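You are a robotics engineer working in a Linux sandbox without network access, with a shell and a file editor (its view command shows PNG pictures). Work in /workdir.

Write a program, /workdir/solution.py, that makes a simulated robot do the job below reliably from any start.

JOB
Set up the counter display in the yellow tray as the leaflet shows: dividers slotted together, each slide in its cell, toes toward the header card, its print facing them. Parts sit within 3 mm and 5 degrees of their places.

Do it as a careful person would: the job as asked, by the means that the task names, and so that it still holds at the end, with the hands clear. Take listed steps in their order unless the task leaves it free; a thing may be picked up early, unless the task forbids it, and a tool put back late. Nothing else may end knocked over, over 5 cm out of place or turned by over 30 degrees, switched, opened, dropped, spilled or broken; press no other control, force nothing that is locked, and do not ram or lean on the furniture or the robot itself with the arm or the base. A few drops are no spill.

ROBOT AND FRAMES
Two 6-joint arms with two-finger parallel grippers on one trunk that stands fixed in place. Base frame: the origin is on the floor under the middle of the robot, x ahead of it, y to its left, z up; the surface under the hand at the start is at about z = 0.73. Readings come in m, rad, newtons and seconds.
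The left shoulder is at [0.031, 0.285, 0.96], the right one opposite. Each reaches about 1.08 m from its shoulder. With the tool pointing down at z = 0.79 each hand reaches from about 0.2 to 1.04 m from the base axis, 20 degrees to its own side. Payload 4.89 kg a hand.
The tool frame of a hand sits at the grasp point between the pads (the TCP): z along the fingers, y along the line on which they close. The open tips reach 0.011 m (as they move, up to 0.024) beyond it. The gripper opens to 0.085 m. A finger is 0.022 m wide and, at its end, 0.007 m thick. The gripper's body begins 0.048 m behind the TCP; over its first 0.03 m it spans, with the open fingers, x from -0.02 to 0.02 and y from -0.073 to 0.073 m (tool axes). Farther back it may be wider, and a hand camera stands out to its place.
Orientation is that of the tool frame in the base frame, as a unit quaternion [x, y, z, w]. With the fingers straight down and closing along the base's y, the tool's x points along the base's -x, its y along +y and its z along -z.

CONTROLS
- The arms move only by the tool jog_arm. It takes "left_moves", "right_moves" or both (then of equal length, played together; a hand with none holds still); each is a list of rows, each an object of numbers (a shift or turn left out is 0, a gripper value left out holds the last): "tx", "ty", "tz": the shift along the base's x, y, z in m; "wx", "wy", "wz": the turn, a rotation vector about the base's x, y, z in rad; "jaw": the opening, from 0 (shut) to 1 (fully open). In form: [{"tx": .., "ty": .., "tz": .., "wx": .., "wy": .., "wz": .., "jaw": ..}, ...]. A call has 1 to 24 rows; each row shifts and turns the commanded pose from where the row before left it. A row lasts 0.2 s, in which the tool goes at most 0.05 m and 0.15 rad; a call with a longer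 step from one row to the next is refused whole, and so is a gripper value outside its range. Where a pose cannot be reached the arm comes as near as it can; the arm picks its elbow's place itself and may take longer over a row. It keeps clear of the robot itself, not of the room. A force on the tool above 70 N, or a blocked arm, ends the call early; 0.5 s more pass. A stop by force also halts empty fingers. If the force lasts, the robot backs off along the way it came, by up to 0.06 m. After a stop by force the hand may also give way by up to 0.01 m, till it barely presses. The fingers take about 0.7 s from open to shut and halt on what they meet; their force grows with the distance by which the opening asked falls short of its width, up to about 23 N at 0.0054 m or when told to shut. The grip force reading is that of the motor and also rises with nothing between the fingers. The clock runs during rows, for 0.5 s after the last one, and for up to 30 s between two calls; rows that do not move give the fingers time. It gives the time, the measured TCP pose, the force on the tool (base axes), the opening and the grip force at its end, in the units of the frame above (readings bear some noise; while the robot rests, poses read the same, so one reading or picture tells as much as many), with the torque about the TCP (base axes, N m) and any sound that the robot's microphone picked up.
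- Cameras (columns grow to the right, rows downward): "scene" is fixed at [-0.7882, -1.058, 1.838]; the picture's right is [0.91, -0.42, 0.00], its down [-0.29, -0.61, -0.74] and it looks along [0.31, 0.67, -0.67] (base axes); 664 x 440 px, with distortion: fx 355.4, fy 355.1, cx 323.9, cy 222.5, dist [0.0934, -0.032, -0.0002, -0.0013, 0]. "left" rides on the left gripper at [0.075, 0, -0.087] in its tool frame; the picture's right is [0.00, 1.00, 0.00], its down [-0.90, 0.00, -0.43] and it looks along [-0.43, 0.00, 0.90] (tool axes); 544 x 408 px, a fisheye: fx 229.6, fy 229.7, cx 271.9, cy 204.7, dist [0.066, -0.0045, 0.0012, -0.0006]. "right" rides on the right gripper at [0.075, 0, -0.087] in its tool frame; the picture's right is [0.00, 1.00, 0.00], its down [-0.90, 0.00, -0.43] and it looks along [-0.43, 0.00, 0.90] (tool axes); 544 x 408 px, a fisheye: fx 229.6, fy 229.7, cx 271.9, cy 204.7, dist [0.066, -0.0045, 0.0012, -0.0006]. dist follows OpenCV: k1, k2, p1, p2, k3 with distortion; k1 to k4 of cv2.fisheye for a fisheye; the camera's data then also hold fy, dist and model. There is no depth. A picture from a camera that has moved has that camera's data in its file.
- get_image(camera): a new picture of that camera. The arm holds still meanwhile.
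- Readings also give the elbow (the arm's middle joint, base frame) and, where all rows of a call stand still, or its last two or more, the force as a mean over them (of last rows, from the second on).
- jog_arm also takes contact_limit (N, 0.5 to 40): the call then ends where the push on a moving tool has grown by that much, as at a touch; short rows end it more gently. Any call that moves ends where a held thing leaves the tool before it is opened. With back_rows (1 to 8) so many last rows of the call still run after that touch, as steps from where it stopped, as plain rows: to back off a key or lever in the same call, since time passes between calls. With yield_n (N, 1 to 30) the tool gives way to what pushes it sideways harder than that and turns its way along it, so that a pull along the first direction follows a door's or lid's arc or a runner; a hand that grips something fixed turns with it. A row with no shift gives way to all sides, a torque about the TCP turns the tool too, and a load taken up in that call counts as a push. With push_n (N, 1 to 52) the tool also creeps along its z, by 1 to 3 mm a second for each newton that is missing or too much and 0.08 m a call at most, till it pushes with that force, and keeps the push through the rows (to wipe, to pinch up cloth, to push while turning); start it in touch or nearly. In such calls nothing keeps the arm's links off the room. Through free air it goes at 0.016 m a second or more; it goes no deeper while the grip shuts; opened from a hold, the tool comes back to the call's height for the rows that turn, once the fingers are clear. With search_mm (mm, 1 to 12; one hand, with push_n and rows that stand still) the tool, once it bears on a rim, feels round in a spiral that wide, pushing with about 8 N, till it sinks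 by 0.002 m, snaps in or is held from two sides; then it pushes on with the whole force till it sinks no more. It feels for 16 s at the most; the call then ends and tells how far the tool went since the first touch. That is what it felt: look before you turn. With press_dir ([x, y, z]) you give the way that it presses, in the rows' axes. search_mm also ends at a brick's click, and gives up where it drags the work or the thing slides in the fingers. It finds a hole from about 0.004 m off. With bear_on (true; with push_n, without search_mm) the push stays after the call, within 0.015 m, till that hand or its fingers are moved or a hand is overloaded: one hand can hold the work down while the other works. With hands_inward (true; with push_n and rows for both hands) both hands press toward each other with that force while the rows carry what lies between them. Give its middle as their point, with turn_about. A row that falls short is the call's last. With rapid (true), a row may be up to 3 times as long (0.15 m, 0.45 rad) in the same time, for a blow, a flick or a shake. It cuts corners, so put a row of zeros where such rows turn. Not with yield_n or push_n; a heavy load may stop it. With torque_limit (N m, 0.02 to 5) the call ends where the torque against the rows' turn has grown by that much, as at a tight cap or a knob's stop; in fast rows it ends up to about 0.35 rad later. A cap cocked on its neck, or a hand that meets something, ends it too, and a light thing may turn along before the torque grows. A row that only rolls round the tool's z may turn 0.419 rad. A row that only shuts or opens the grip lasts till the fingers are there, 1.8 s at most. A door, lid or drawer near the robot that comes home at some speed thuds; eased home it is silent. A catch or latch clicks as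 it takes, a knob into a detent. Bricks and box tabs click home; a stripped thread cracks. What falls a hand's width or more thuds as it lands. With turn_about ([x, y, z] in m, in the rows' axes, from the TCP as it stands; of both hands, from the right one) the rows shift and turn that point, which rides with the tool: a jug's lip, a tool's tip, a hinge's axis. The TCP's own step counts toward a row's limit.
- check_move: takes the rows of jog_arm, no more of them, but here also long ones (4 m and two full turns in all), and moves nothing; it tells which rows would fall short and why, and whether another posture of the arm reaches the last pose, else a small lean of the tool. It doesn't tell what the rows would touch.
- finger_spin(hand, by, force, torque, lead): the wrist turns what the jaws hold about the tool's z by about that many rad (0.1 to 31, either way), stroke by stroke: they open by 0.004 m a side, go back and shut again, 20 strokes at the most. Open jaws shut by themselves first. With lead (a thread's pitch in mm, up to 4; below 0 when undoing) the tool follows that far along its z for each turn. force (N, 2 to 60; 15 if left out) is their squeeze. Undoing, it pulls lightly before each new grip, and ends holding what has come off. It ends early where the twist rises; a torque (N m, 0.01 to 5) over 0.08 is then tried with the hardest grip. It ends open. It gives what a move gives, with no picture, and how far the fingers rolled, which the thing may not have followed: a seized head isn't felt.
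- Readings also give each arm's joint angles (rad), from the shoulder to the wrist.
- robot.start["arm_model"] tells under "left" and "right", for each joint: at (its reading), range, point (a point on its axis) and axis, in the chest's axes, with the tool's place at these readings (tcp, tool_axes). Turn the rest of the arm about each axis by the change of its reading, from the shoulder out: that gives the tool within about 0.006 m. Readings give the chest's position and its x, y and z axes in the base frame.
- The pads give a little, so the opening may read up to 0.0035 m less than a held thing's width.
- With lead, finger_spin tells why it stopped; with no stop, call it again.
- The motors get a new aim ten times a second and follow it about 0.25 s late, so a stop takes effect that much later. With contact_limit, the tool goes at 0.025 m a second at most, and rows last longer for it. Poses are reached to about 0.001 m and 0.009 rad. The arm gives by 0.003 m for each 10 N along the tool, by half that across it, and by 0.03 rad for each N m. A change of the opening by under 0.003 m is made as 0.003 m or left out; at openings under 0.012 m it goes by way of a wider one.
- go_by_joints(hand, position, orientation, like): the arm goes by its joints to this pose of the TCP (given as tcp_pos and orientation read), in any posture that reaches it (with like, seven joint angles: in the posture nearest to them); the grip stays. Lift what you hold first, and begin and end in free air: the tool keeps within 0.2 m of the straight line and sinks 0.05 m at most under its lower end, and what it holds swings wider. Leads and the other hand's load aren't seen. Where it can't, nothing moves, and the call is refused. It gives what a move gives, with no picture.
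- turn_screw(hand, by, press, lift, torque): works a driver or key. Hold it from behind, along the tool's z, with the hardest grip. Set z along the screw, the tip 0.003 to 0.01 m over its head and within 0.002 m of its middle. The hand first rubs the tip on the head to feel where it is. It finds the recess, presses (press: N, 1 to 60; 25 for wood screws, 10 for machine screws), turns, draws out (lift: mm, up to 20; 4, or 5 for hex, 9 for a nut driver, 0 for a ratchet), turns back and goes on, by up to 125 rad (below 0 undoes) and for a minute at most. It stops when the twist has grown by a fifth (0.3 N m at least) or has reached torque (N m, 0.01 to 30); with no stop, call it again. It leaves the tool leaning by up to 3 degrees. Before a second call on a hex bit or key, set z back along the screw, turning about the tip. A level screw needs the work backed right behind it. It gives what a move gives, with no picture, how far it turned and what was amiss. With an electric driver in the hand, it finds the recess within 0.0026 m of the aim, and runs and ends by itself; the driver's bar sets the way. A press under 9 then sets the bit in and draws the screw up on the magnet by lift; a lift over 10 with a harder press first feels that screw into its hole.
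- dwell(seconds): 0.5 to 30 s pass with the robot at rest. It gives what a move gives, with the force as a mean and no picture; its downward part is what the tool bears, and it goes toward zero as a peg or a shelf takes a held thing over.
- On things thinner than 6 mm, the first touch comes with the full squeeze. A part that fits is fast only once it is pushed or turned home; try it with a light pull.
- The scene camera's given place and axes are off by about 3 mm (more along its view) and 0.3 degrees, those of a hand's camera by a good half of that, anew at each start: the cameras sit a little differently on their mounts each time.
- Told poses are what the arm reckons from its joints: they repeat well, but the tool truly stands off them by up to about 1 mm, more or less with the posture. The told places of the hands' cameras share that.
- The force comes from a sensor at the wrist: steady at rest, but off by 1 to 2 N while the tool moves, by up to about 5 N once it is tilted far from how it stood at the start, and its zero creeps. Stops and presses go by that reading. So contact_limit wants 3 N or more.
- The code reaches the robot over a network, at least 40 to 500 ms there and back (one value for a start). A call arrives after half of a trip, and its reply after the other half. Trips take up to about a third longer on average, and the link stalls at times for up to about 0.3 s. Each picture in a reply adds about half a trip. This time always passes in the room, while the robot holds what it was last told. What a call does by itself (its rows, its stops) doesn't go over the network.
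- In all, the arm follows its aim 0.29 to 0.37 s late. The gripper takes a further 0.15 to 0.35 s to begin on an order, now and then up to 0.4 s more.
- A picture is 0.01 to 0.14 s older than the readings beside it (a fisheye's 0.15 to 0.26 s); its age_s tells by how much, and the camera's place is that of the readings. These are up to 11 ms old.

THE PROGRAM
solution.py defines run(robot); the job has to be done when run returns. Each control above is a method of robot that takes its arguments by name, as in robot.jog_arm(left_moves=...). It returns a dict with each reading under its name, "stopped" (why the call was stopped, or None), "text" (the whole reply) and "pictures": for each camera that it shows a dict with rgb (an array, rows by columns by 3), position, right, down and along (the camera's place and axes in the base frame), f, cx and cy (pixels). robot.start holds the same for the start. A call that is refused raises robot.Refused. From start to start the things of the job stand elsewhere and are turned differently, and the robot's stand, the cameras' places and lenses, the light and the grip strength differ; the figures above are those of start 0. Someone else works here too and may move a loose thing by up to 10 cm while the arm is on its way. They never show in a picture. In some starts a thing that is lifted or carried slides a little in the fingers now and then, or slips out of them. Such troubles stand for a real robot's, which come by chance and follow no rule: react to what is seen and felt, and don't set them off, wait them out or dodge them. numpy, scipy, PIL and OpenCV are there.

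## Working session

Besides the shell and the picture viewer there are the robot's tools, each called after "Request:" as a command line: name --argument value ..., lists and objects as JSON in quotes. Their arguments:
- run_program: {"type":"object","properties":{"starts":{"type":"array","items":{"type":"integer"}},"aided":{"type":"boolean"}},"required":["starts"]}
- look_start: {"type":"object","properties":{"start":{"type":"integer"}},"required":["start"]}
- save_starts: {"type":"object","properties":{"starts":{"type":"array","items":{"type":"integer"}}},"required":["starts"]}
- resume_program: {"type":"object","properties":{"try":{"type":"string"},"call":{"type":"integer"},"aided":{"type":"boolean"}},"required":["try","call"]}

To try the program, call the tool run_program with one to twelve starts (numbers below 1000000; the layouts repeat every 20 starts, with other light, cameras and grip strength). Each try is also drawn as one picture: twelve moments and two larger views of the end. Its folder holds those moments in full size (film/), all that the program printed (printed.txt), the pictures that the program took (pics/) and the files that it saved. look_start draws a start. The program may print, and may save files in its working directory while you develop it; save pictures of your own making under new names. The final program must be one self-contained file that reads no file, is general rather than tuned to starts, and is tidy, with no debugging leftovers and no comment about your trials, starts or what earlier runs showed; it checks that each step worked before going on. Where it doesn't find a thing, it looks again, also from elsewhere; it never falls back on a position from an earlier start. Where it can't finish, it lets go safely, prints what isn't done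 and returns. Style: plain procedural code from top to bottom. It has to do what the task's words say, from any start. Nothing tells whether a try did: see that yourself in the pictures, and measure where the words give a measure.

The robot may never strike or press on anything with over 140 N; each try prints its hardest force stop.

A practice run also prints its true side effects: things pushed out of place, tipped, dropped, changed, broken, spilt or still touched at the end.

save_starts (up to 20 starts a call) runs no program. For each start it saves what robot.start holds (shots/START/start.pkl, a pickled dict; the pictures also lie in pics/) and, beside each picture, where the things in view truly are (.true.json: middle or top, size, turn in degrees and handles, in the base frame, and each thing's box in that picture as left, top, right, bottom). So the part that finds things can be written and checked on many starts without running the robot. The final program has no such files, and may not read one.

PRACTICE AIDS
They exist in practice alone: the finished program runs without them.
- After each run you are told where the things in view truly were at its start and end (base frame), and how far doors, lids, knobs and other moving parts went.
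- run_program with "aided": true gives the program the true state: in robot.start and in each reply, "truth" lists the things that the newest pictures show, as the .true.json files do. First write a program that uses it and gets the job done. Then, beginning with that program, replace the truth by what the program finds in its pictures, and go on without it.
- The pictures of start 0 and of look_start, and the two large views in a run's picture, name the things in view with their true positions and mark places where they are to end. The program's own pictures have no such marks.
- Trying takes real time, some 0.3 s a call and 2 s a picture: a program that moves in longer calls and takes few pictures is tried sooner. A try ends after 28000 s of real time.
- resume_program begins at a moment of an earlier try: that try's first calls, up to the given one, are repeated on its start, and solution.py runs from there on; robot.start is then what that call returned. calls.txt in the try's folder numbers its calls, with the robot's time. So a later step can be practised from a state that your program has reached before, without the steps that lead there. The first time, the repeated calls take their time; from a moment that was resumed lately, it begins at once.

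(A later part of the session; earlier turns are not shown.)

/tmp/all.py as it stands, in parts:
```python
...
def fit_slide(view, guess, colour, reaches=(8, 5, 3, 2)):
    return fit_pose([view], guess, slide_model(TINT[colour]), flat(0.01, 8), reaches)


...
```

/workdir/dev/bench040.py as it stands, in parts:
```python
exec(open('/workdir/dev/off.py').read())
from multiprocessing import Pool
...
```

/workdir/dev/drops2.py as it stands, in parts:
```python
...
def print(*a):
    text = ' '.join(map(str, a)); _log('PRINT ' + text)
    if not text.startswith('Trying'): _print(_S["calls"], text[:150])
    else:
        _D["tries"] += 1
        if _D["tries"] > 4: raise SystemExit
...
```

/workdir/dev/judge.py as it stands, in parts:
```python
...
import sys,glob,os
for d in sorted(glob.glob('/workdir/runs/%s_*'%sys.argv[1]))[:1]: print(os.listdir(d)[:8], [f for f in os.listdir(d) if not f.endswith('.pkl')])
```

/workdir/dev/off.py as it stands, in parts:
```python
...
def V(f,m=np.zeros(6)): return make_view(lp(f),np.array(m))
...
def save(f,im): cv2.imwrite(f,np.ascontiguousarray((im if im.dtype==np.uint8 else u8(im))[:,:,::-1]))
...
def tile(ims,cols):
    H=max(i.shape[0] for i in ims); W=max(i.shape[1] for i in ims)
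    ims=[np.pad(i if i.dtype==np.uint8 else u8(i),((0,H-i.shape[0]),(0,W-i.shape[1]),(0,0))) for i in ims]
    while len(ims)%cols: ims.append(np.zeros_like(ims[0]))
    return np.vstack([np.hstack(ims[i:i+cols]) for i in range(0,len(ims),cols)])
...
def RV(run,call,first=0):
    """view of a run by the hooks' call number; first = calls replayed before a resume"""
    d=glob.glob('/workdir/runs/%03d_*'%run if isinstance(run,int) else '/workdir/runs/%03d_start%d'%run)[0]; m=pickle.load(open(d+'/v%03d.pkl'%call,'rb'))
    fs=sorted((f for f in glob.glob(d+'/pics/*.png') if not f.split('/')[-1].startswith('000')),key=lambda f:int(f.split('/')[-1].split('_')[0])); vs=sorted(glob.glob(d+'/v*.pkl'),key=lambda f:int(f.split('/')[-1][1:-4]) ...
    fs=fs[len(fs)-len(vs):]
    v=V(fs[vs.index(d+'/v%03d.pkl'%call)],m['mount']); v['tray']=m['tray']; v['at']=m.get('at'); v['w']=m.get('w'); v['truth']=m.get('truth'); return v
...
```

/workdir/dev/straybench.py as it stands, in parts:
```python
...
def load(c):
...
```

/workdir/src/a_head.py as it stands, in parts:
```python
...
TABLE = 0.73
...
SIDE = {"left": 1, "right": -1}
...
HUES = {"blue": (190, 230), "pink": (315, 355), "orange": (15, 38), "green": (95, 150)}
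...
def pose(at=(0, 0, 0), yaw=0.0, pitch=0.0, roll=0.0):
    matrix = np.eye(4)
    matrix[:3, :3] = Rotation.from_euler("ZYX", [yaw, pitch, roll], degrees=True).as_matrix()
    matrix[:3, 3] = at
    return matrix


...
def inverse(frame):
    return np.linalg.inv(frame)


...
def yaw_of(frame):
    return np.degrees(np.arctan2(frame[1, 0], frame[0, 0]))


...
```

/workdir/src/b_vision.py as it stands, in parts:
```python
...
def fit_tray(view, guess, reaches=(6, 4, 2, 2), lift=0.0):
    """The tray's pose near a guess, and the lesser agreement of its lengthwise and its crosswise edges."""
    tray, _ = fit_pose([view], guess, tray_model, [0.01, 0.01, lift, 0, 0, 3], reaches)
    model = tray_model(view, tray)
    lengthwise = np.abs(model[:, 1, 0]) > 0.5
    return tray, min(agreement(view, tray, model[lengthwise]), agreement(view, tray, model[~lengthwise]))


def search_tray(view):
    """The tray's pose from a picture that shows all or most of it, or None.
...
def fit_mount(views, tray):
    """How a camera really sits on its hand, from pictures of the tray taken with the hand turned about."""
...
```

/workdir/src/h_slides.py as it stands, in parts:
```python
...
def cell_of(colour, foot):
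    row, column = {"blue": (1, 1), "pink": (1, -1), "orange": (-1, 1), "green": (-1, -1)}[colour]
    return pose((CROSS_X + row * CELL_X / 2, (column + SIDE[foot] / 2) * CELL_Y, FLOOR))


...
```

```bash
cd /workdir; ls runs/045_start702; grep -rl "truly, at the end" runs/045_start702 | head; cp solution.py bak/solution_045.py
cat > /tmp/end045.txt <<'EOF'
start 700
truly, at the end (base frame, m): display tray middle [0.576, 0.035, 0.756], turned -87.0 degrees; three-slot divider middle [0.574, 0.035, 0.751], turned -87.0 degrees; one-slot divider middle [0.57, 0.102, 0.751], turned 3.0 degrees; one-slot divider middle [0.573, 0.035, 0.751], turned 3.0 degrees; one-slot divider middle [0.577, -0.032, 0.751], turned 3.0 degrees; header card middle [0.723, 0.042, 0.801], turned -87.0 degrees; blue slide middle [0.642, 0.14, 0.756], turned -87.0 degrees; blue slide middle [0.645, 0.073, 0.756], turned -88.0 degrees; pink slide middle [0.649, 0.006, 0.756], turned -88.0 degrees; pink slide middle [0.653, -0.061, 0.756], turned -87.0 degrees; orange slide middle [0.496, 0.133, 0.756], turned -88.0 degrees; orange slide middle [0.5, 0.065, 0.756], turned -88.0 degrees; green slide middle [0.503, -0.003, 0.756], turned -88.0 degrees; green slide middle [0.506, -0.069, 0.756], turned -87.0 degrees
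start 701
truly, at the end (base frame, m): display tray middle [0.67, 0.055, 0.756], turned -91.0 degrees; three-slot divider middle [0.668, 0.055, 0.751], turned -91.0 degrees; one-slot divider middle [0.669, 0.122, 0.751], turned -1.0 degrees; one-slot divider middle [0.668, 0.055, 0.751], turned -1.0 degrees; one-slot divider middle [0.666, -0.012, 0.751], turned -1.0 degrees; header card middle [0.818, 0.051, 0.801], turned -91.0 degrees; blue slide middle [0.744, 0.154, 0.756], turned -91.0 degrees; blue slide middle [0.743, 0.088, 0.756], turned -92.0 degrees; pink slide middle [0.742, 0.021, 0.756], turned -91.0 degrees; pink slide middle [0.741, -0.046, 0.756], turned -92.0 degrees; orange slide middle [0.598, 0.156, 0.756], turned -92.0 degrees; orange slide middle [0.597, 0.089, 0.756], turned -91.0 degrees; green slide middle [0.595, 0.024, 0.756], turned -91.0 degrees; green slide middle [0.594, -0.044, 0.756], turned -92.0 degrees
start 702
truly, at the end (base frame, m): display tray middle [0.755, -0.016, 0.756], turned -92.0 degrees; three-slot divider middle [0.752, -0.016, 0.751], turned -92.0 degrees; one-slot divider middle [0.755, 0.051, 0.751], turned -2.0 degrees; one-slot divider middle [0.753, -0.016, 0.751], turned -2.0 degrees; one-slot divider middle [0.751, -0.084, 0.751], turned -2.0 degrees; header card middle [0.904, -0.02, 0.801], turned -91.0 degrees; blue slide middle [0.829, 0.083, 0.756], turned -93.0 degrees; blue slide middle [0.826, 0.017, 0.756], turned -92.0 degrees; pink slide middle [0.825, -0.051, 0.756], turned -92.0 degrees; pink slide middle [0.824, -0.117, 0.756], turned -93.0 degrees; orange slide middle [0.683, 0.085, 0.756], turned -92.0 degrees; orange slide middle [0.681, 0.02, 0.756], turned -92.0 degrees; green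 slide middle [0.679, -0.046, 0.756], turned -93.0 degrees; green slide middle [0.677, -0.113, 0.756], turned -93.0 degrees
start 703
truly, at the end (base frame, m): display tray middle [0.673, -0.068, 0.756], turned -90.0 degrees; three-slot divider middle [0.671, -0.068, 0.751], turned -90.0 degrees; one-slot divider middle [0.67, -0.001, 0.751], turned 0.0 degrees; one-slot divider middle [0.671, -0.068, 0.751], turned 0.0 degrees; one-slot divider middle [0.671, -0.135, 0.751], turned 0.0 degrees; header card middle [0.821, -0.068, 0.801], turned -90.0 degrees; blue slide middle [0.743, 0.034, 0.756], turned -92.0 degrees; blue slide middle [0.744, -0.033, 0.756], turned -92.0 degrees; pink slide middle [0.743, -0.101, 0.756], turned -92.0 degrees; pink slide middle [0.745, -0.168, 0.756], turned -90.0 degrees; orange slide middle [0.597, 0.034, 0.756], turned -91.0 degrees; orange slide middle [0.597, -0.034, 0.756], turned -90.0 degrees; green slide middle [0.597, -0.101, 0.756], turned -91.0 degrees; green slide middle [0.597, -0.167, 0.756], turned -93.0 degrees
start 704
truly, at the end (base frame, m): display tray middle [0.578, 0.164, 0.756], turned -93.0 degrees; three-slot divider middle [0.576, 0.165, 0.751], turned -93.0 degrees; one-slot divider middle [0.579, 0.231, 0.751], turned -3.0 degrees; one-slot divider middle [0.575, 0.164, 0.751], turned -3.0 degrees; one-slot divider middle [0.572, 0.098, 0.751], turned -3.0 degrees; header card middle [0.726, 0.157, 0.801], turned -93.0 degrees; blue slide middle [0.653, 0.261, 0.756], turned -93.0 degrees; blue slide middle [0.65, 0.195, 0.756], turned -94.0 degrees; pink slide middle [0.648, 0.128, 0.756], turned -94.0 degrees; pink slide middle [0.644, 0.061, 0.756], turned -94.0 degrees; orange slide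 middle [0.509, 0.269, 0.756], turned -93.0 degrees; orange slide middle [0.505, 0.202, 0.756], turned -94.0 degrees; green slide middle [0.501, 0.134, 0.756], turned -92.0 degrees; green slide middle [0.499, 0.068, 0.756], turned -93.0 degrees
start 705
truly, at the end (base frame, m): display tray middle [0.684, 0.15, 0.756], turned 92.0 degrees; three-slot divider middle [0.686, 0.151, 0.751], turned -88.0 degrees; one-slot divider middle [0.688, 0.083, 0.751], turned 2.0 degrees; one-slot divider middle [0.686, 0.15, 0.751], turned 2.0 degrees; one-slot divider middle [0.683, 0.217, 0.751], turned 3.0 degrees; header card middle [0.535, 0.144, 0.801], turned 92.0 degrees; blue slide middle [0.616, 0.046, 0.756], turned 94.0 degrees; blue slide middle [0.614, 0.113, 0.756], turned 93.0 degrees; pink slide middle [0.611, 0.181, 0.756], turned 92.0 degrees; pink slide middle [0.608, 0.247, 0.756], turned 93.0 degrees; orange slide middle [0.763, 0.052, 0.756], turned 94.0 degrees; orange slide middle [0.76, 0.12, 0.756], turned 92.0 degrees; green slide middle [0.756, 0.188, 0.756], turned 93.0 degrees; green slide middle [0.754, 0.253, 0.756], turned 93.0 degrees
start 706
truly, at the end (base frame, m): display tray middle [0.741, 0.038, 0.756], turned -86.0 degrees; three-slot divider middle [0.739, 0.038, 0.751], turned -86.0 degrees; one-slot divider middle [0.734, 0.104, 0.751], turned 4.0 degrees; one-slot divider middle [0.739, 0.038, 0.751], turned 4.0 degrees; one-slot divider middle [0.743, -0.029, 0.751], turned 4.0 degrees; header card middle [0.89, 0.049, 0.801], turned -86.0 degrees; blue slide middle [0.806, 0.144, 0.756], turned -85.0 degrees; blue slide middle [0.809, 0.077, 0.756], turned -87.0 degrees; pink slide middle [0.815, 0.009, 0.756], turned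 -87.0 degrees; pink slide middle [0.819, -0.057, 0.756], turned -85.0 degrees; orange slide middle [0.659, 0.133, 0.756], turned -86.0 degrees; orange slide middle [0.665, 0.067, 0.756], turned -85.0 degrees; green slide middle [0.669, 0.0, 0.756], turned -86.0 degrees; green slide middle [0.674, -0.068, 0.756], turned -86.0 degrees
start 707
truly, at the end (base frame, m): display tray middle [0.706, 0.002, 0.756], turned -83.0 degrees; three-slot divider middle [0.704, 0.002, 0.751], turned -83.0 degrees; one-slot divider middle [0.695, 0.068, 0.751], turned 7.0 degrees; one-slot divider middle [0.704, 0.002, 0.751], turned 7.0 degrees; one-slot divider middle [0.712, -0.065, 0.751], turned 7.0 degrees; header card middle [0.851, 0.021, 0.801], turned -83.0 degrees; blue slide middle [0.765, 0.11, 0.756], turned -83.0 degrees; blue slide middle [0.772, 0.046, 0.756], turned -84.0 degrees; pink slide middle [0.78, -0.022, 0.756], turned -83.0 degrees; pink slide middle [0.789, -0.087, 0.756], turned -83.0 degrees; orange slide middle [0.62, 0.093, 0.756], turned -82.0 degrees; orange slide middle [0.628, 0.027, 0.756], turned -83.0 degrees; green slide middle [0.636, -0.041, 0.756], turned -81.0 degrees; green slide middle [0.644, -0.106, 0.756], turned -82.0 degrees
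start 708
truly, at the end (base frame, m): display tray middle [0.737, -0.014, 0.756], turned -92.0 degrees; three-slot divider middle [0.735, -0.014, 0.751], turned -92.0 degrees; one-slot divider middle [0.737, 0.053, 0.751], turned -2.0 degrees; one-slot divider middle [0.735, -0.015, 0.751], turned -2.0 degrees; one-slot divider middle [0.733, -0.081, 0.751], turned -2.0 degrees; header card middle [0.886, -0.019, 0.801], turned -92.0 degrees; blue slide middle [0.812, 0.083, 0.756], turned -93.0 degrees; blue slide middle [0.809, 0.017, 0.756], turned -93.0 degrees; pink slide middle [0.809, -0.051, 0.756], turned -92.0 degrees; pink slide middle [0.806, -0.115, 0.756], turned -94.0 degrees; orange slide middle [0.667, 0.09, 0.756], turned -93.0 degrees; orange slide middle [0.665, 0.022, 0.756], turned -94.0 degrees; green slide middle [0.661, -0.044, 0.756], turned -94.0 degrees; green slide middle [0.659, -0.112, 0.756], turned -91.0 degrees
start 709
truly, at the end (base frame, m): display tray middle [0.704, -0.007, 0.756], turned -93.0 degrees; three-slot divider middle [0.702, -0.007, 0.751], turned -93.0 degrees; one-slot divider middle [0.705, 0.06, 0.751], turned -3.0 degrees; one-slot divider middle [0.702, -0.007, 0.751], turned -3.0 degrees; one-slot divider middle [0.698, -0.073, 0.751], turned -3.0 degrees; header card middle [0.852, -0.015, 0.801], turned -93.0 degrees; blue slide middle [0.782, 0.09, 0.756], turned -93.0 degrees; blue slide middle [0.778, 0.024, 0.756], turned -94.0 degrees; pink slide middle [0.775, -0.044, 0.756], turned -92.0 degrees; pink slide middle [0.771, -0.111, 0.756], turned -94.0 degrees; orange slide middle [0.636, 0.099, 0.756], turned -93.0 degrees; orange slide middle [0.632, 0.032, 0.756], turned -93.0 degrees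; green slide middle [0.628, -0.035, 0.756], turned -94.0 degrees; green slide middle [0.625, -0.103, 0.756], turned -94.0 degrees
start 710
truly, at the end (base frame, m): display tray middle [0.73, 0.135, 0.756], turned -89.0 degrees; three-slot divider middle [0.728, 0.135, 0.751], turned -89.0 degrees; one-slot divider middle [0.727, 0.203, 0.751], turned 1.0 degrees; one-slot divider middle [0.727, 0.136, 0.751], turned 1.0 degrees; one-slot divider middle [0.729, 0.069, 0.751], turned 1.0 degrees; header card middle [0.878, 0.138, 0.801], turned -90.0 degrees; blue slide middle [0.801, 0.237, 0.756], turned -89.0 degrees; blue slide middle [0.801, 0.171, 0.756], turned -89.0 degrees; pink slide middle [0.8, 0.103, 0.756], turned -89.0 degrees; pink slide middle [0.802, 0.036, 0.756], turned -90.0 degrees; orange slide middle [0.655, 0.236, 0.756], turned -90.0 degrees; orange slide middle [0.656, 0.168, 0.756], turned -90.0 degrees; green slide middle [0.657, 0.102, 0.756], turned -89.0 degrees; green slide middle [0.657, 0.035, 0.756], turned -89.0 degrees
start 711
truly, at the end (base frame, m): display tray middle [0.623, -0.012, 0.756], turned -89.0 degrees; three-slot divider middle [0.621, -0.012, 0.751], turned -89.0 degrees; one-slot divider middle [0.619, 0.054, 0.751], turned 1.0 degrees; one-slot divider middle [0.621, -0.013, 0.751], turned 1.0 degrees; one-slot divider middle [0.622, -0.079, 0.751], turned 1.0 degrees; header card middle [0.772, -0.008, 0.801], turned -89.0 degrees; blue slide middle [0.692, 0.09, 0.756], turned -89.0 degrees; blue slide middle [0.694, 0.023, 0.756], turned -90.0 degrees; pink slide middle [0.697, -0.044, 0.756], turned -89.0 degrees; pink slide middle [0.698, -0.11, 0.756], turned -89.0 degrees; orange slide middle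 [0.548, 0.087, 0.756], turned -88.0 degrees; orange slide middle [0.548, 0.02, 0.756], turned -90.0 degrees; green slide middle [0.551, -0.047, 0.756], turned -89.0 degrees; green slide middle [0.551, -0.116, 0.756], turned -90.0 degrees
EOF
python3 dev/verdict.py < /tmp/end045.txt
```

```text
calls.txt
film
film.png
pics
printed.txt
solution.py
start 700
   parts 13 worst 1.6 mm (orange slide) angle 1.0 | 0.1 0.5 1.0 0.5 1.5 1.0 0.8 0.8 1.1 1.6 0.8 0.6 0.5
start 701
   parts 13 worst 2.0 mm (pink slide) angle 0.9 | 0.0 0.2 0.0 0.8 1.4 1.2 1.6 1.8 2.0 1.4 1.6 1.3 0.8
start 702
   parts 13 worst 1.6 mm (blue slide) angle 1.5 | 1.0 0.2 0.1 1.1 0.6 0.6 1.6 0.4 1.5 1.5 0.6 1.5 1.6
start 703
   parts 13 worst 2.0 mm (green slide) angle 3.1 | 0.0 0.9 0.0 0.1 0.6 1.6 1.4 1.1 0.9 1.8 1.1 1.2 2.0
start 704
   parts 13 worst 1.5 mm (orange slide) angle 1.2 | 0.9 0.2 1.0 1.1 0.4 0.7 1.1 1.1 0.8 1.5 1.0 0.5 1.1
start 705
   parts 13 worst 2.0 mm (green slide) angle 1.6 | 0.9 0.9 0.1 0.1 0.7 1.5 0.7 0.8 0.9 0.8 0.4 2.0 0.9
start 706
   parts 13 worst 1.5 mm (blue slide) angle 1.0 | 0.1 0.7 0.1 0.7 1.0 1.5 0.7 1.0 0.2 0.1 1.5 0.8 0.8
start 707
   parts 13 worst 2.4 mm (header card) angle 1.9 | 0.2 0.7 0.2 0.4 2.4 1.2 1.9 0.7 1.9 1.1 1.2 0.5 1.1
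start 708
   parts 13 worst 2.5 mm (pink slide) angle 2.0 | 0.1 0.3 1.1 0.4 0.6 1.1 0.1 2.4 2.5 1.7 1.8 0.9 0.5
start 709
   parts 13 worst 2.0 mm (pink slide) angle 1.2 | 0.1 0.7 0.1 0.8 0.4 1.6 2.0 2.0 1.7 1.9 1.7 1.5 1.5
start 710
   parts 13 worst 2.1 mm (green slide) angle 0.6 | 0.0 1.1 1.4 1.0 1.4 1.3 1.7 1.5 0.7 1.8 1.4 2.1 1.6
start 711
   parts 13 worst 2.6 mm (orange slide) angle 1.4 | 0.1 1.0 0.9 0.7 0.6 0.6 0.9 2.2 1.6 2.6 0.9 2.2 1.7
```

View /workdir/runs/045_start702/film.png

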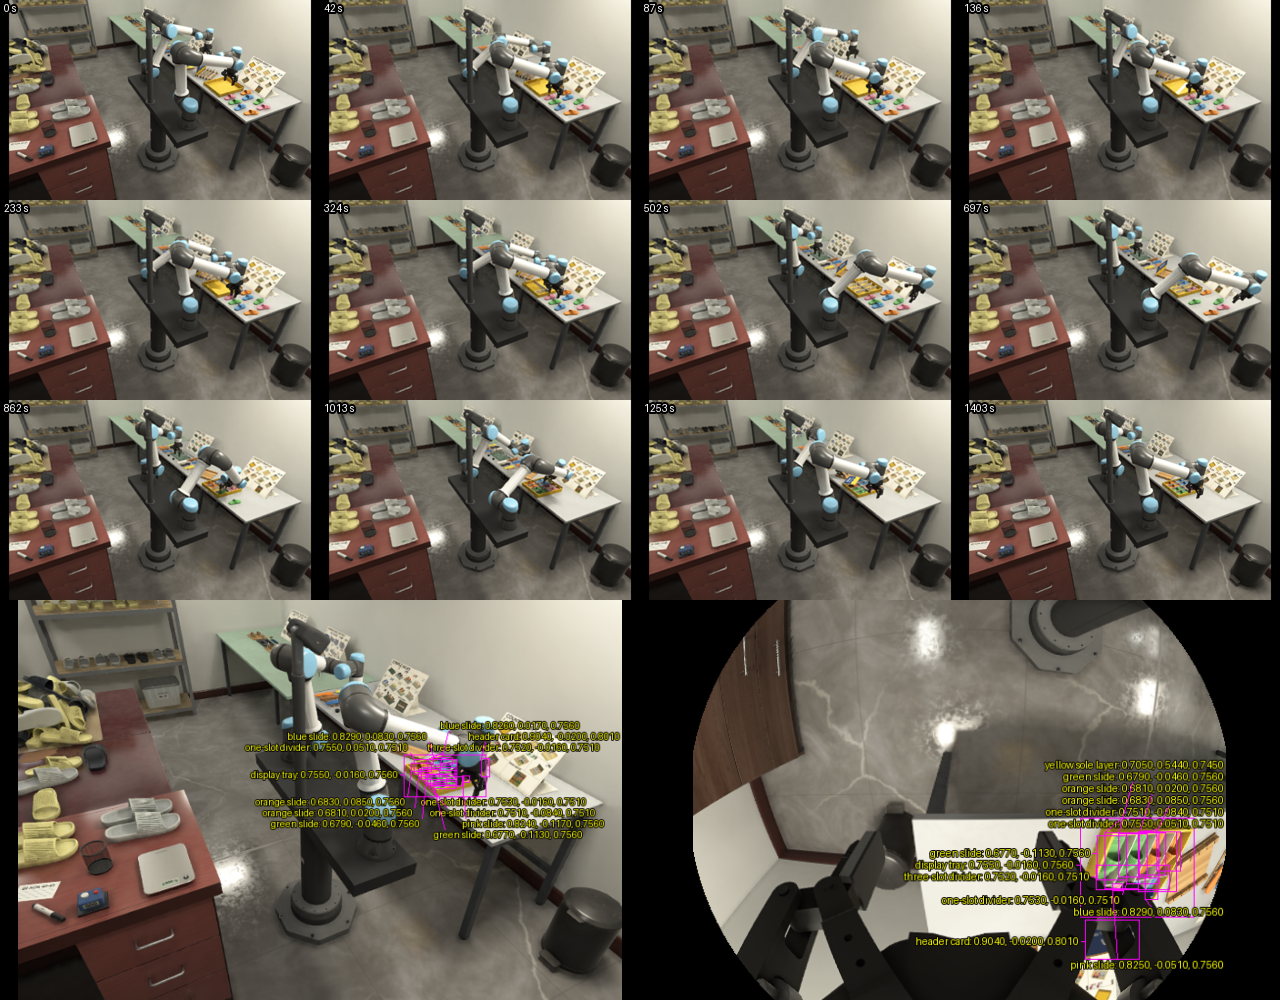

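```bash
cd /workdir; cat > /tmp/bias.py <<'EOF'
import re,sys,numpy as np
cells={'blue':(71,1),'pink':(71,-1),'orange':(-75,1),'green':(-75,-1)}
R_={}
for line in sys.stdin:
    if line.startswith('start '): name=line.split()[1]
    if not line.startswith('truly, at the end'): continue
    T=[(n.strip(),np.array(eval(p))*1000,float(a)) for n,p,a in re.findall(r'[:;] ([^;\[]+) middle (\[[^\]]+\]), turned (\S+) degrees',line)]
    _,c,a=[t for t in T if 'tray' in t[0]][0]
    def errs(yaw):
        r=np.radians(yaw+90); R=np.array([[np.cos(r),np.sin(r)],[-np.sin(r),np.cos(r)]]); out=[]
        for n,p,t in T:
            q=R@(p-c)[:2]; d=(t-yaw+180)%360-180
            if 'slide' in n:
                x,s=cells[n.split()[0]]; y=min((33.5,100.5),key=lambda y:abs(q[1]-s*y)); out.append((n[:4]+'%+d'%(s*y),q-(x,s*y),d))
            elif 'one-slot' in n: y=min((-67,0,67),key=lambda y:abs(q[1]-y)); out.append(('long%+d'%y,q-(-2,y),0))
            elif 'three' in n: out.append(('cross',q-(-2,0),0))
            elif 'header' in n: out.append(('head',q-(148.5,0),d))
        return out
    best=min(np.arange(a-0.5,a+0.51,0.05),key=lambda y:sum(min(np.sum(e[1]**2),25) for e in errs(y)))
    E=errs(best)
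    S=np.array([e[1] for e in E if e[0][:4] in('blue','pink','oran','gree')]); C=np.array([e[1] for e in E if e[0][:4] in('long','cros')])
    print(name,'yaw',a,'slides mean',S.mean(0).round(1),'sd',S.std(0).round(1),'cards',C.mean(0).round(1),'head',[e[1].round(1) for e in E if e[0]=='head'])
    if a<0:
        for n,e,d in E: R_.setdefault(n,[]).append([*e,d])
for n,v in R_.items(): print(n,np.mean(v,0).round(2),np.std(v,0).round(2))
EOF
python3 /tmp/bias.py < /tmp/end045.txt
cat > /tmp/ends.py <<'EOF'
exec(open('/workdir/dev/off.py').read())
import sys
ims=[]
for d in sorted(glob.glob('/workdir/runs/%s_*'%sys.argv[1])):
    fs=sorted((f for f in glob.glob(d+'/pics/*_left.png')),key=lambda f:int(f.split('/')[-1].split('_')[0]))
    im=cv2.imread(fs[-1])[:,:,::-1][20:340,130:414]; im=cv2.resize(im,None,fx=1.7,fy=1.7,interpolation=cv2.INTER_CUBIC)[::-1,::-1].copy()
    cv2.putText(im,d[-3:],(5,25),0,0.8,(255,0,0),2); ims.append(im)
save('/tmp/a.png',tile(ims,4))
EOF
python3 /tmp/ends.py 045
```

```text
700 yaw -87.0 slides mean [0.3 0.6] sd [0.4 0.6] cards [-0.5  0.1] head [array([-1.3, -0.7])]
701 yaw -91.0 slides mean [1.2 0.2] sd [0.4 0.7] cards [-0.2 -0. ] head [array([-0.5, -1.3])]
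702 yaw -92.0 slides mean [-0.   0.7] sd [0.5 0.9] cards [-0.2 -0.3] head [array([ 0.6, -0.1])]
703 yaw -90.0 slides mean [-0.6  1. ] sd [0.7 0.5] cards [-0.2  0. ] head [array([-0.5, -0.3])]
704 yaw -93.0 slides mean [0.1 0.7] sd [0.6 0.4] cards [-0.5  0.4] head [array([-0.3,  0.1])]
705 yaw 92.0 slides mean [0.8 0.1] sd [0.4 0.7] cards [ 0.2 -0.2] head [array([ 0.6, -0.4])]
706 yaw -86.0 slides mean [0.5 0.2] sd [0.6 0.5] cards [-0.3 -0.1] head [array([0.9, 0.4])]
707 yaw -83.0 slides mean [0.3 0.7] sd [0.5 0.9] cards [-0.3  0. ] head [array([-2.3,  0.8])]
708 yaw -92.0 slides mean [1.  0.2] sd [0.8 0.9] cards [ 0.  -0.3] head [array([0.6, 0.2])]
709 yaw -93.0 slides mean [1.3 1. ] sd [0.4 0.5] cards [-0.3  0.1] head [array([-0.3,  0.3])]
710 yaw -89.0 slides mean [0.6 1. ] sd [0.9 0.4] cards [-0.2  0.8] head [array([-0.5,  1.3])]
711 yaw -89.0 slides mean [ 1.4 -0.1] sd [0.8 0.7] cards [-0.3 -0.4] head [array([0.6, 0.2])]
cross [-0.09  0.11  0.  ] [0.29 0.27 0.  ]
long+67 [-0.38 -0.06  0.  ] [0.3  0.47 0.  ]
long+0 [-0.27 -0.07  0.  ] [0.44 0.54 0.  ]
long-67 [-0.36  0.11  0.  ] [0.38 0.55 0.  ]
head [-0.28  0.09 -0.08] [0.89 0.67 0.29]
blue+100 [ 0.59  0.24 -0.35] [0.74 0.68 0.83]
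blue+33 [ 0.16  0.98 -0.99] [0.69 0.67 0.57]
pink-33 [ 0.61  0.26 -0.45] [1.23 0.6  0.85]
pink-100 [ 0.81  0.88 -0.63] [0.7  0.56 0.77]
oran+100 [ 0.84  0.62 -0.35] [0.84 0.97 0.64]
oran+33 [ 0.76  0.51 -0.54] [0.72 0.57 0.81]
gree-33 [ 0.38  0.6  -0.35] [0.86 0.71 1.05]
gree-100 [ 0.32  0.43 -0.54] [0.71 0.93 1.14]
```

View /tmp/a.png

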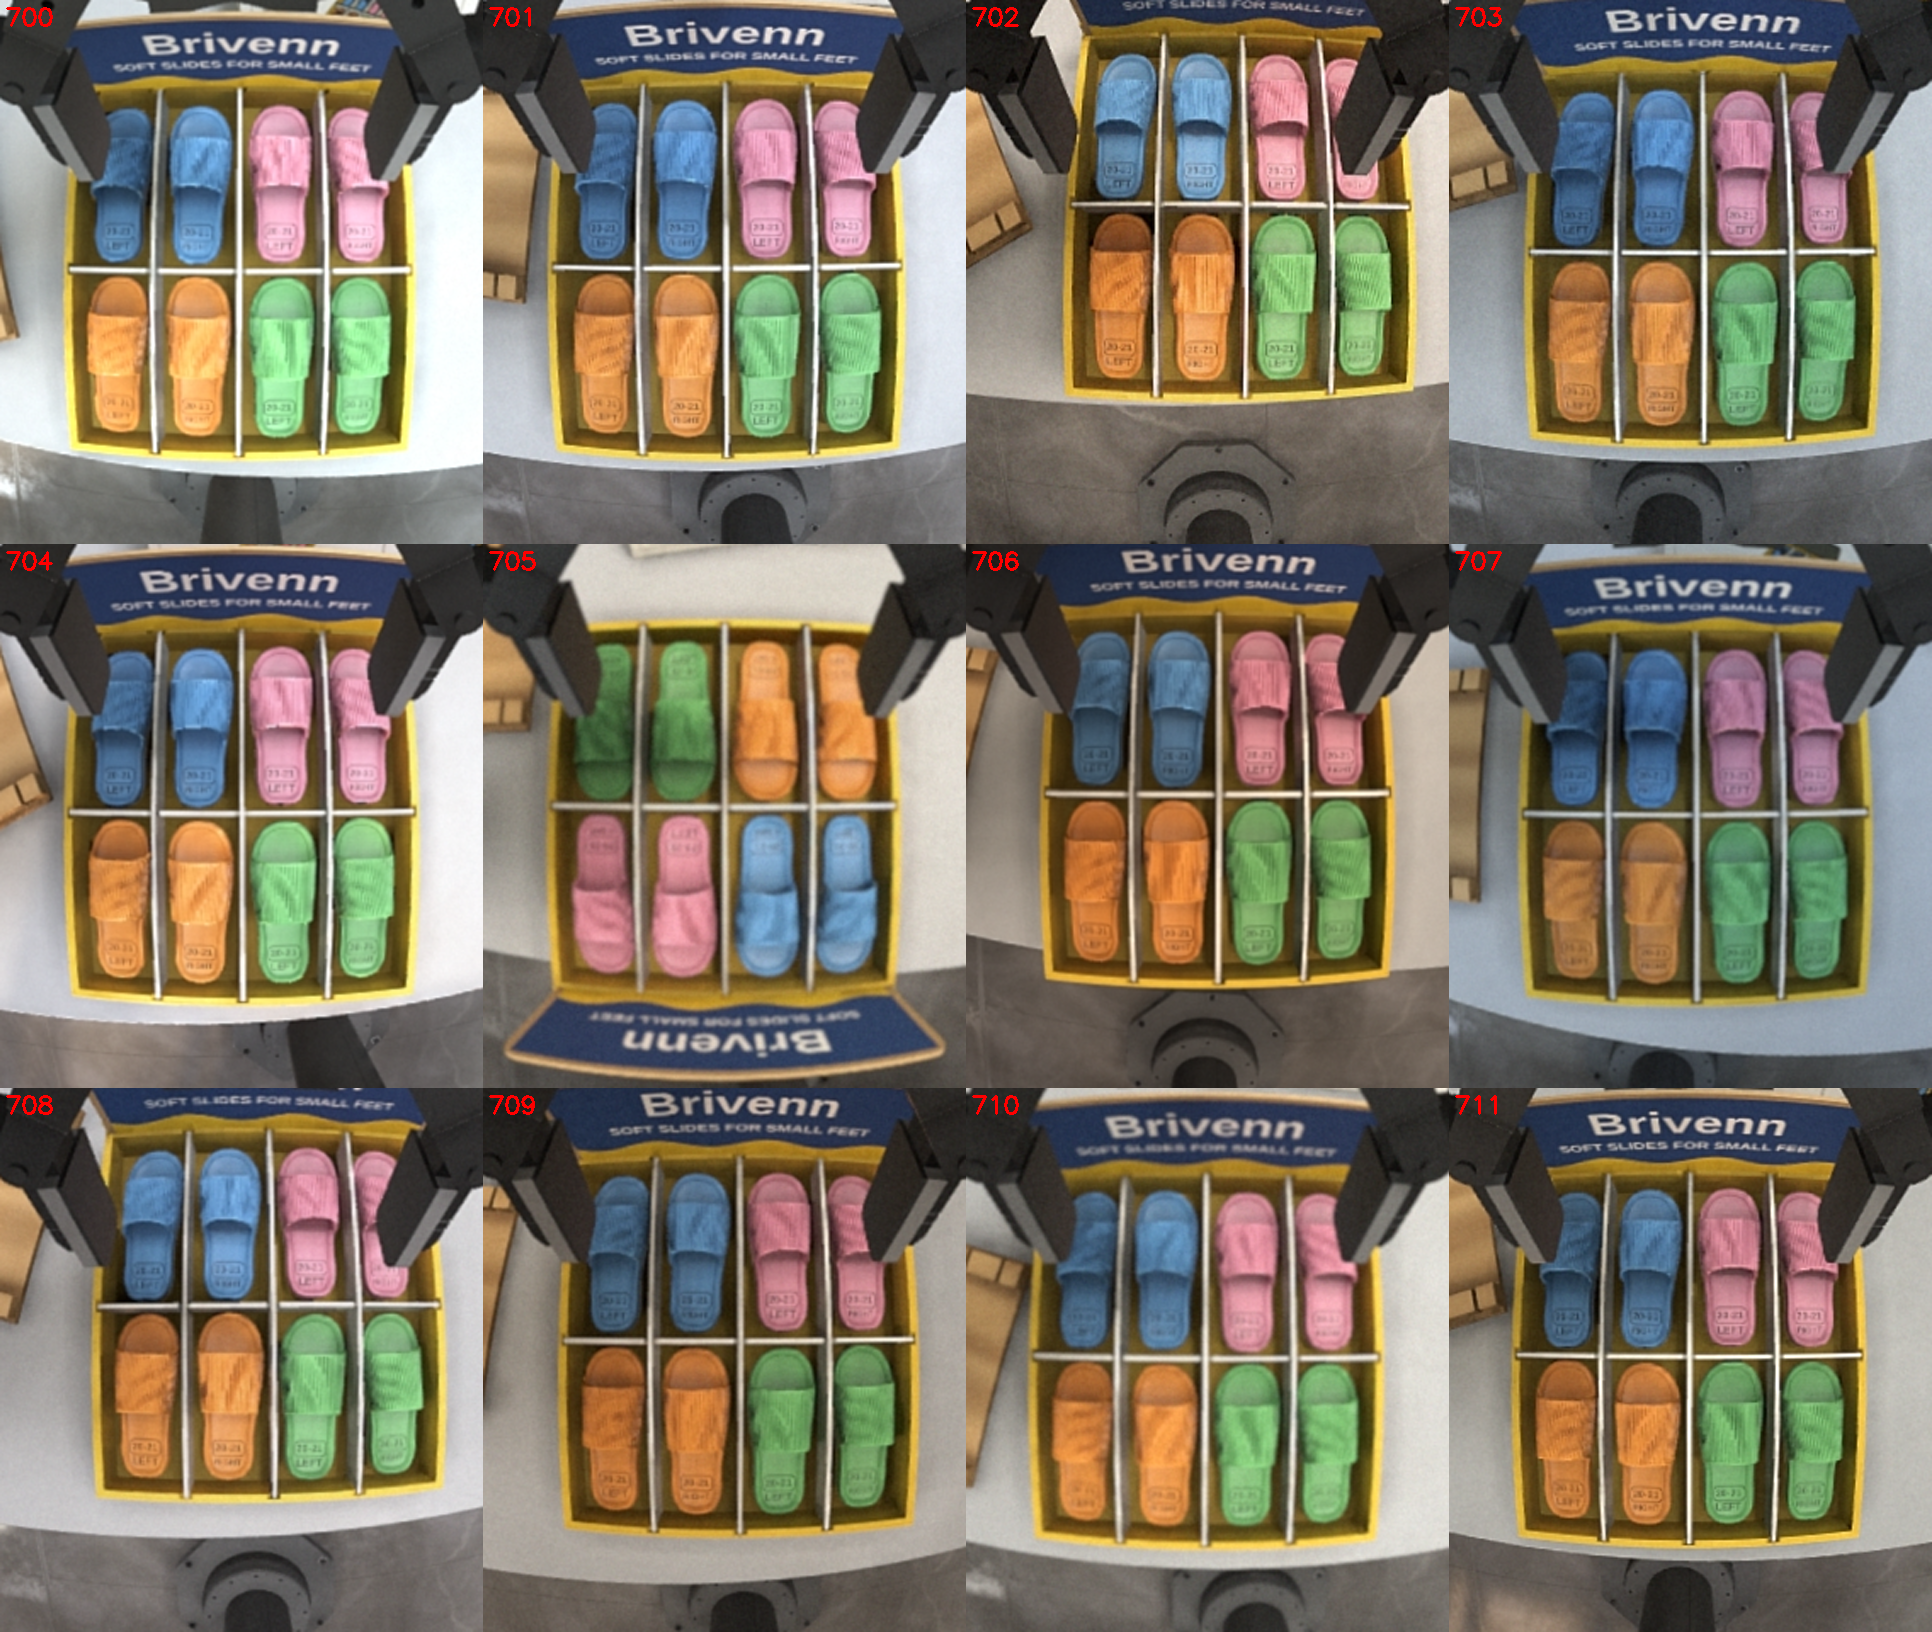

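```bash
cd /workdir; cat > /tmp/vb.py <<'EOF'
exec(open('/workdir/dev/off.py').read())
import re,sys
ends={}
for line in open('/tmp/end045.txt'):
    if line.startswith('start '): name=int(line.split()[1])
    else: ends[name]=[(n.strip(),np.array(eval(p)),float(a)) for n,p,a in re.findall(r'[:;] ([^;\[]+) middle (\[[^\]]+\]), turned (\S+) degrees',line)]
out=[]
for s in sorted(ends)[int(sys.argv[1])::2]:
    d='/workdir/runs/045_start%d'%s
    fs=sorted((f for f in glob.glob(d+'/pics/*_right.png') if not f.split('/')[-1].startswith('000')),key=lambda f:int(f.split('/')[-1].split('_')[0]))
    k=0
    while (tray:=search_tray(V(fs[k]))) is None: k+=1
    mount,tray,sh=fit_mount([V(f) for f in fs[k+1:k+5]],tray)
    J=[json.load(open(f[:-4]+'.json')) for f in fs]
    # the overview picture of check_slides: camera 0.27 over the table
    ov=[i for i,j in enumerate(J) if abs(j['position'][2]-TABLE-0.27)<0.004 and i>20][-1]
    v=V(fs[ov],mount); cam=np.array(J[ov]['position'])
    g=pose((*cam[:2],TABLE),yaw_of(tray)); g=g@pose((0,0.06*np.sign(g[0,0]),0))
    t,sh=fit_tray(v,g,(14,8,4,2,2))
    T=ends[s]; c=T[0][1]
    for colour in HUES:
        for foot in SIDE:
            cell=cell_of(colour,foot); P=t@cell
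            a,sa=fit_slide(v,P,colour,(4,2,2)); ea=(inverse(P)@a)
            near=[i for i,j in enumerate(J) if abs(j['position'][2]-P[2,3]-0.19)<0.004 and np.linalg.norm(np.array(j['position'][:2])-P[:2,3])<0.02]
            if not near: continue
            v2=V(fs[near[-1]],mount); t2,_=fit_tray(v2,t,(14,8,4,2,2)); b,sb=fit_slide(v2,t2@cell,colour); eb=inverse(t2@cell)@b
            R=t[:2,:2].T; e=min((R@(p-c)[:2]-cell[:2,3] for n,p,_ in T if n.startswith(colour+' slide')),key=np.linalg.norm)
            out.append((s,*(e*1000),*(eb[:2,3]*1000),*(ea[:2,3]*1000),yaw_of(eb),sa,sb))
np.save('/tmp/vb%s.npy'%sys.argv[1],out)
EOF
(python3 /tmp/vb.py 0 & python3 /tmp/vb.py 1; wait); python3 - <<'EOF'
import numpy as np
np.set_printoptions(precision=2,suppress=True,linewidth=150)
A=np.concatenate([np.load('/tmp/vb%d.npy'%k) for k in (0,1)])
print(len(A))
for s in sorted(set(A[:,0])):
    B=A[A[:,0]==s]; print(int(s),len(B),'true',B[:,1:3].mean(0),'close',B[:,3:5].mean(0),'over',B[:,5:7].mean(0),'true-close',(B[:,1:3]-B[:,3:5]).mean(0),(B[:,1:3]-B[:,3:5]).std(0),'max true',np.linalg.norm(B[:,1:3],axis=1).max().round(1))
B=A[A[:,0]!=705]
for n,c in (('true',B[:,1:3]),('close',B[:,3:5]),('over',B[:,5:7]),('true-close',B[:,1:3]-B[:,3:5]),('true-over',B[:,1:3]-B[:,5:7])): print(n,c.mean(0),c.std(0))
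print('yaw',B[:,7].mean(),B[:,7].std())
EOF
```

```text
96
700 8 true [0.28 0.6 ] close [0.03 0.5 ] over [0.42 0.48] true-close [0.25 0.1 ] [0.37 0.39] max true 1.9
701 8 true [1.25 0.24] close [0.36 0.45] over [0.64 0.24] true-close [ 0.88 -0.21] [0.37 0.41] max true 2.1
702 8 true [-0.02  0.69] close [-0.69  0.69] over [-0.24  0.8 ] true-close [0.67 0.  ] [0.37 0.45] max true 1.9
703 8 true [-0.62  1.01] close [-0.53  0.87] over [-0.41  0.62] true-close [-0.09  0.13] [0.35 0.45] max true 2.2
704 8 true [0.09 0.65] close [-0.11  0.42] over [0.21 0.24] true-close [0.2  0.23] [0.41 0.42] max true 1.5
705 8 true [0.75 0.05] close [0.31 0.4 ] over [0.63 0.62] true-close [ 0.44 -0.35] [0.26 0.34] max true 2.1
706 8 true [0.51 0.24] close [-0.    0.11] over [ 0.26 -0.06] true-close [0.52 0.13] [0.72 0.32] max true 2.0
707 8 true [0.33 0.71] close [-0.51  0.06] over [0.18 0.28] true-close [0.84 0.66] [0.47 0.35] max true 2.0
708 8 true [0.99 0.22] close [0.29 0.26] over [0.48 0.15] true-close [ 0.7  -0.04] [0.23 0.43] max true 2.4
709 8 true [1.32 0.96] close [0.59 0.61] over [1.01 0.33] true-close [0.73 0.36] [0.35 0.35] max true 2.1
710 8 true [0.65 1.04] close [0.37 0.56] over [0.76 0.35] true-close [0.28 0.48] [1.47 1.11] max true 3.7
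711 8 true [ 1.37 -0.11] close [0.5  0.11] over [0.91 0.02] true-close [ 0.87 -0.23] [0.41 0.42] max true 2.3
true [0.56 0.57] [0.99 0.89]
close [0.03 0.42] [0.69 0.68]
over [0.38 0.32] [0.86 0.76]
true-close [0.53 0.15] [0.68 0.57]
true-over [0.18 0.25] [0.74 0.66]
yaw -0.6772916601579123 0.8248808394270876
```

```bash
cd /workdir; cat > dev/before.py <<'EOF'
"""before.py RUN start[:n] ...: the pictures before and at each fresh start"""
exec(open('/workdir/dev/off.py').read())
import sys
ims=[]
for s in sys.argv[2:]:
    d='/workdir/runs/%s_start%s'%(sys.argv[1],s)
    fs=sorted((f for f in glob.glob(d+'/pics/*.png') if not f.split('/')[-1].startswith('000')),key=lambda f:int(f.split('/')[-1].split('_')[0]))
    J=[json.load(open(f[:-4]+'.json')) for f in fs]
    for i,j in enumerate(J):
        if i>6 and abs(j['position'][2]-1.13)<0.003 and abs(J[i-1]['position'][2]-1.13)>0.003:
            for f in fs[i-2:i+1]:
                im=cv2.imread(f)[:,:,::-1].copy(); cv2.putText(im,s+' '+f.split('/')[-1],(5,25),0,0.8,(255,0,0),2); ims.append(im)
            print(s,fs[i].split('/')[-1])
save('/tmp/a.png',tile(ims,3 if len(ims)<=12 else 6))
EOF
python3 dev/before.py 045 702
```

```text
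702 062_left.png
702 229_left.png
702 272_left.png
702 460_right.png
702 520_right.png
702 574_left.png
```

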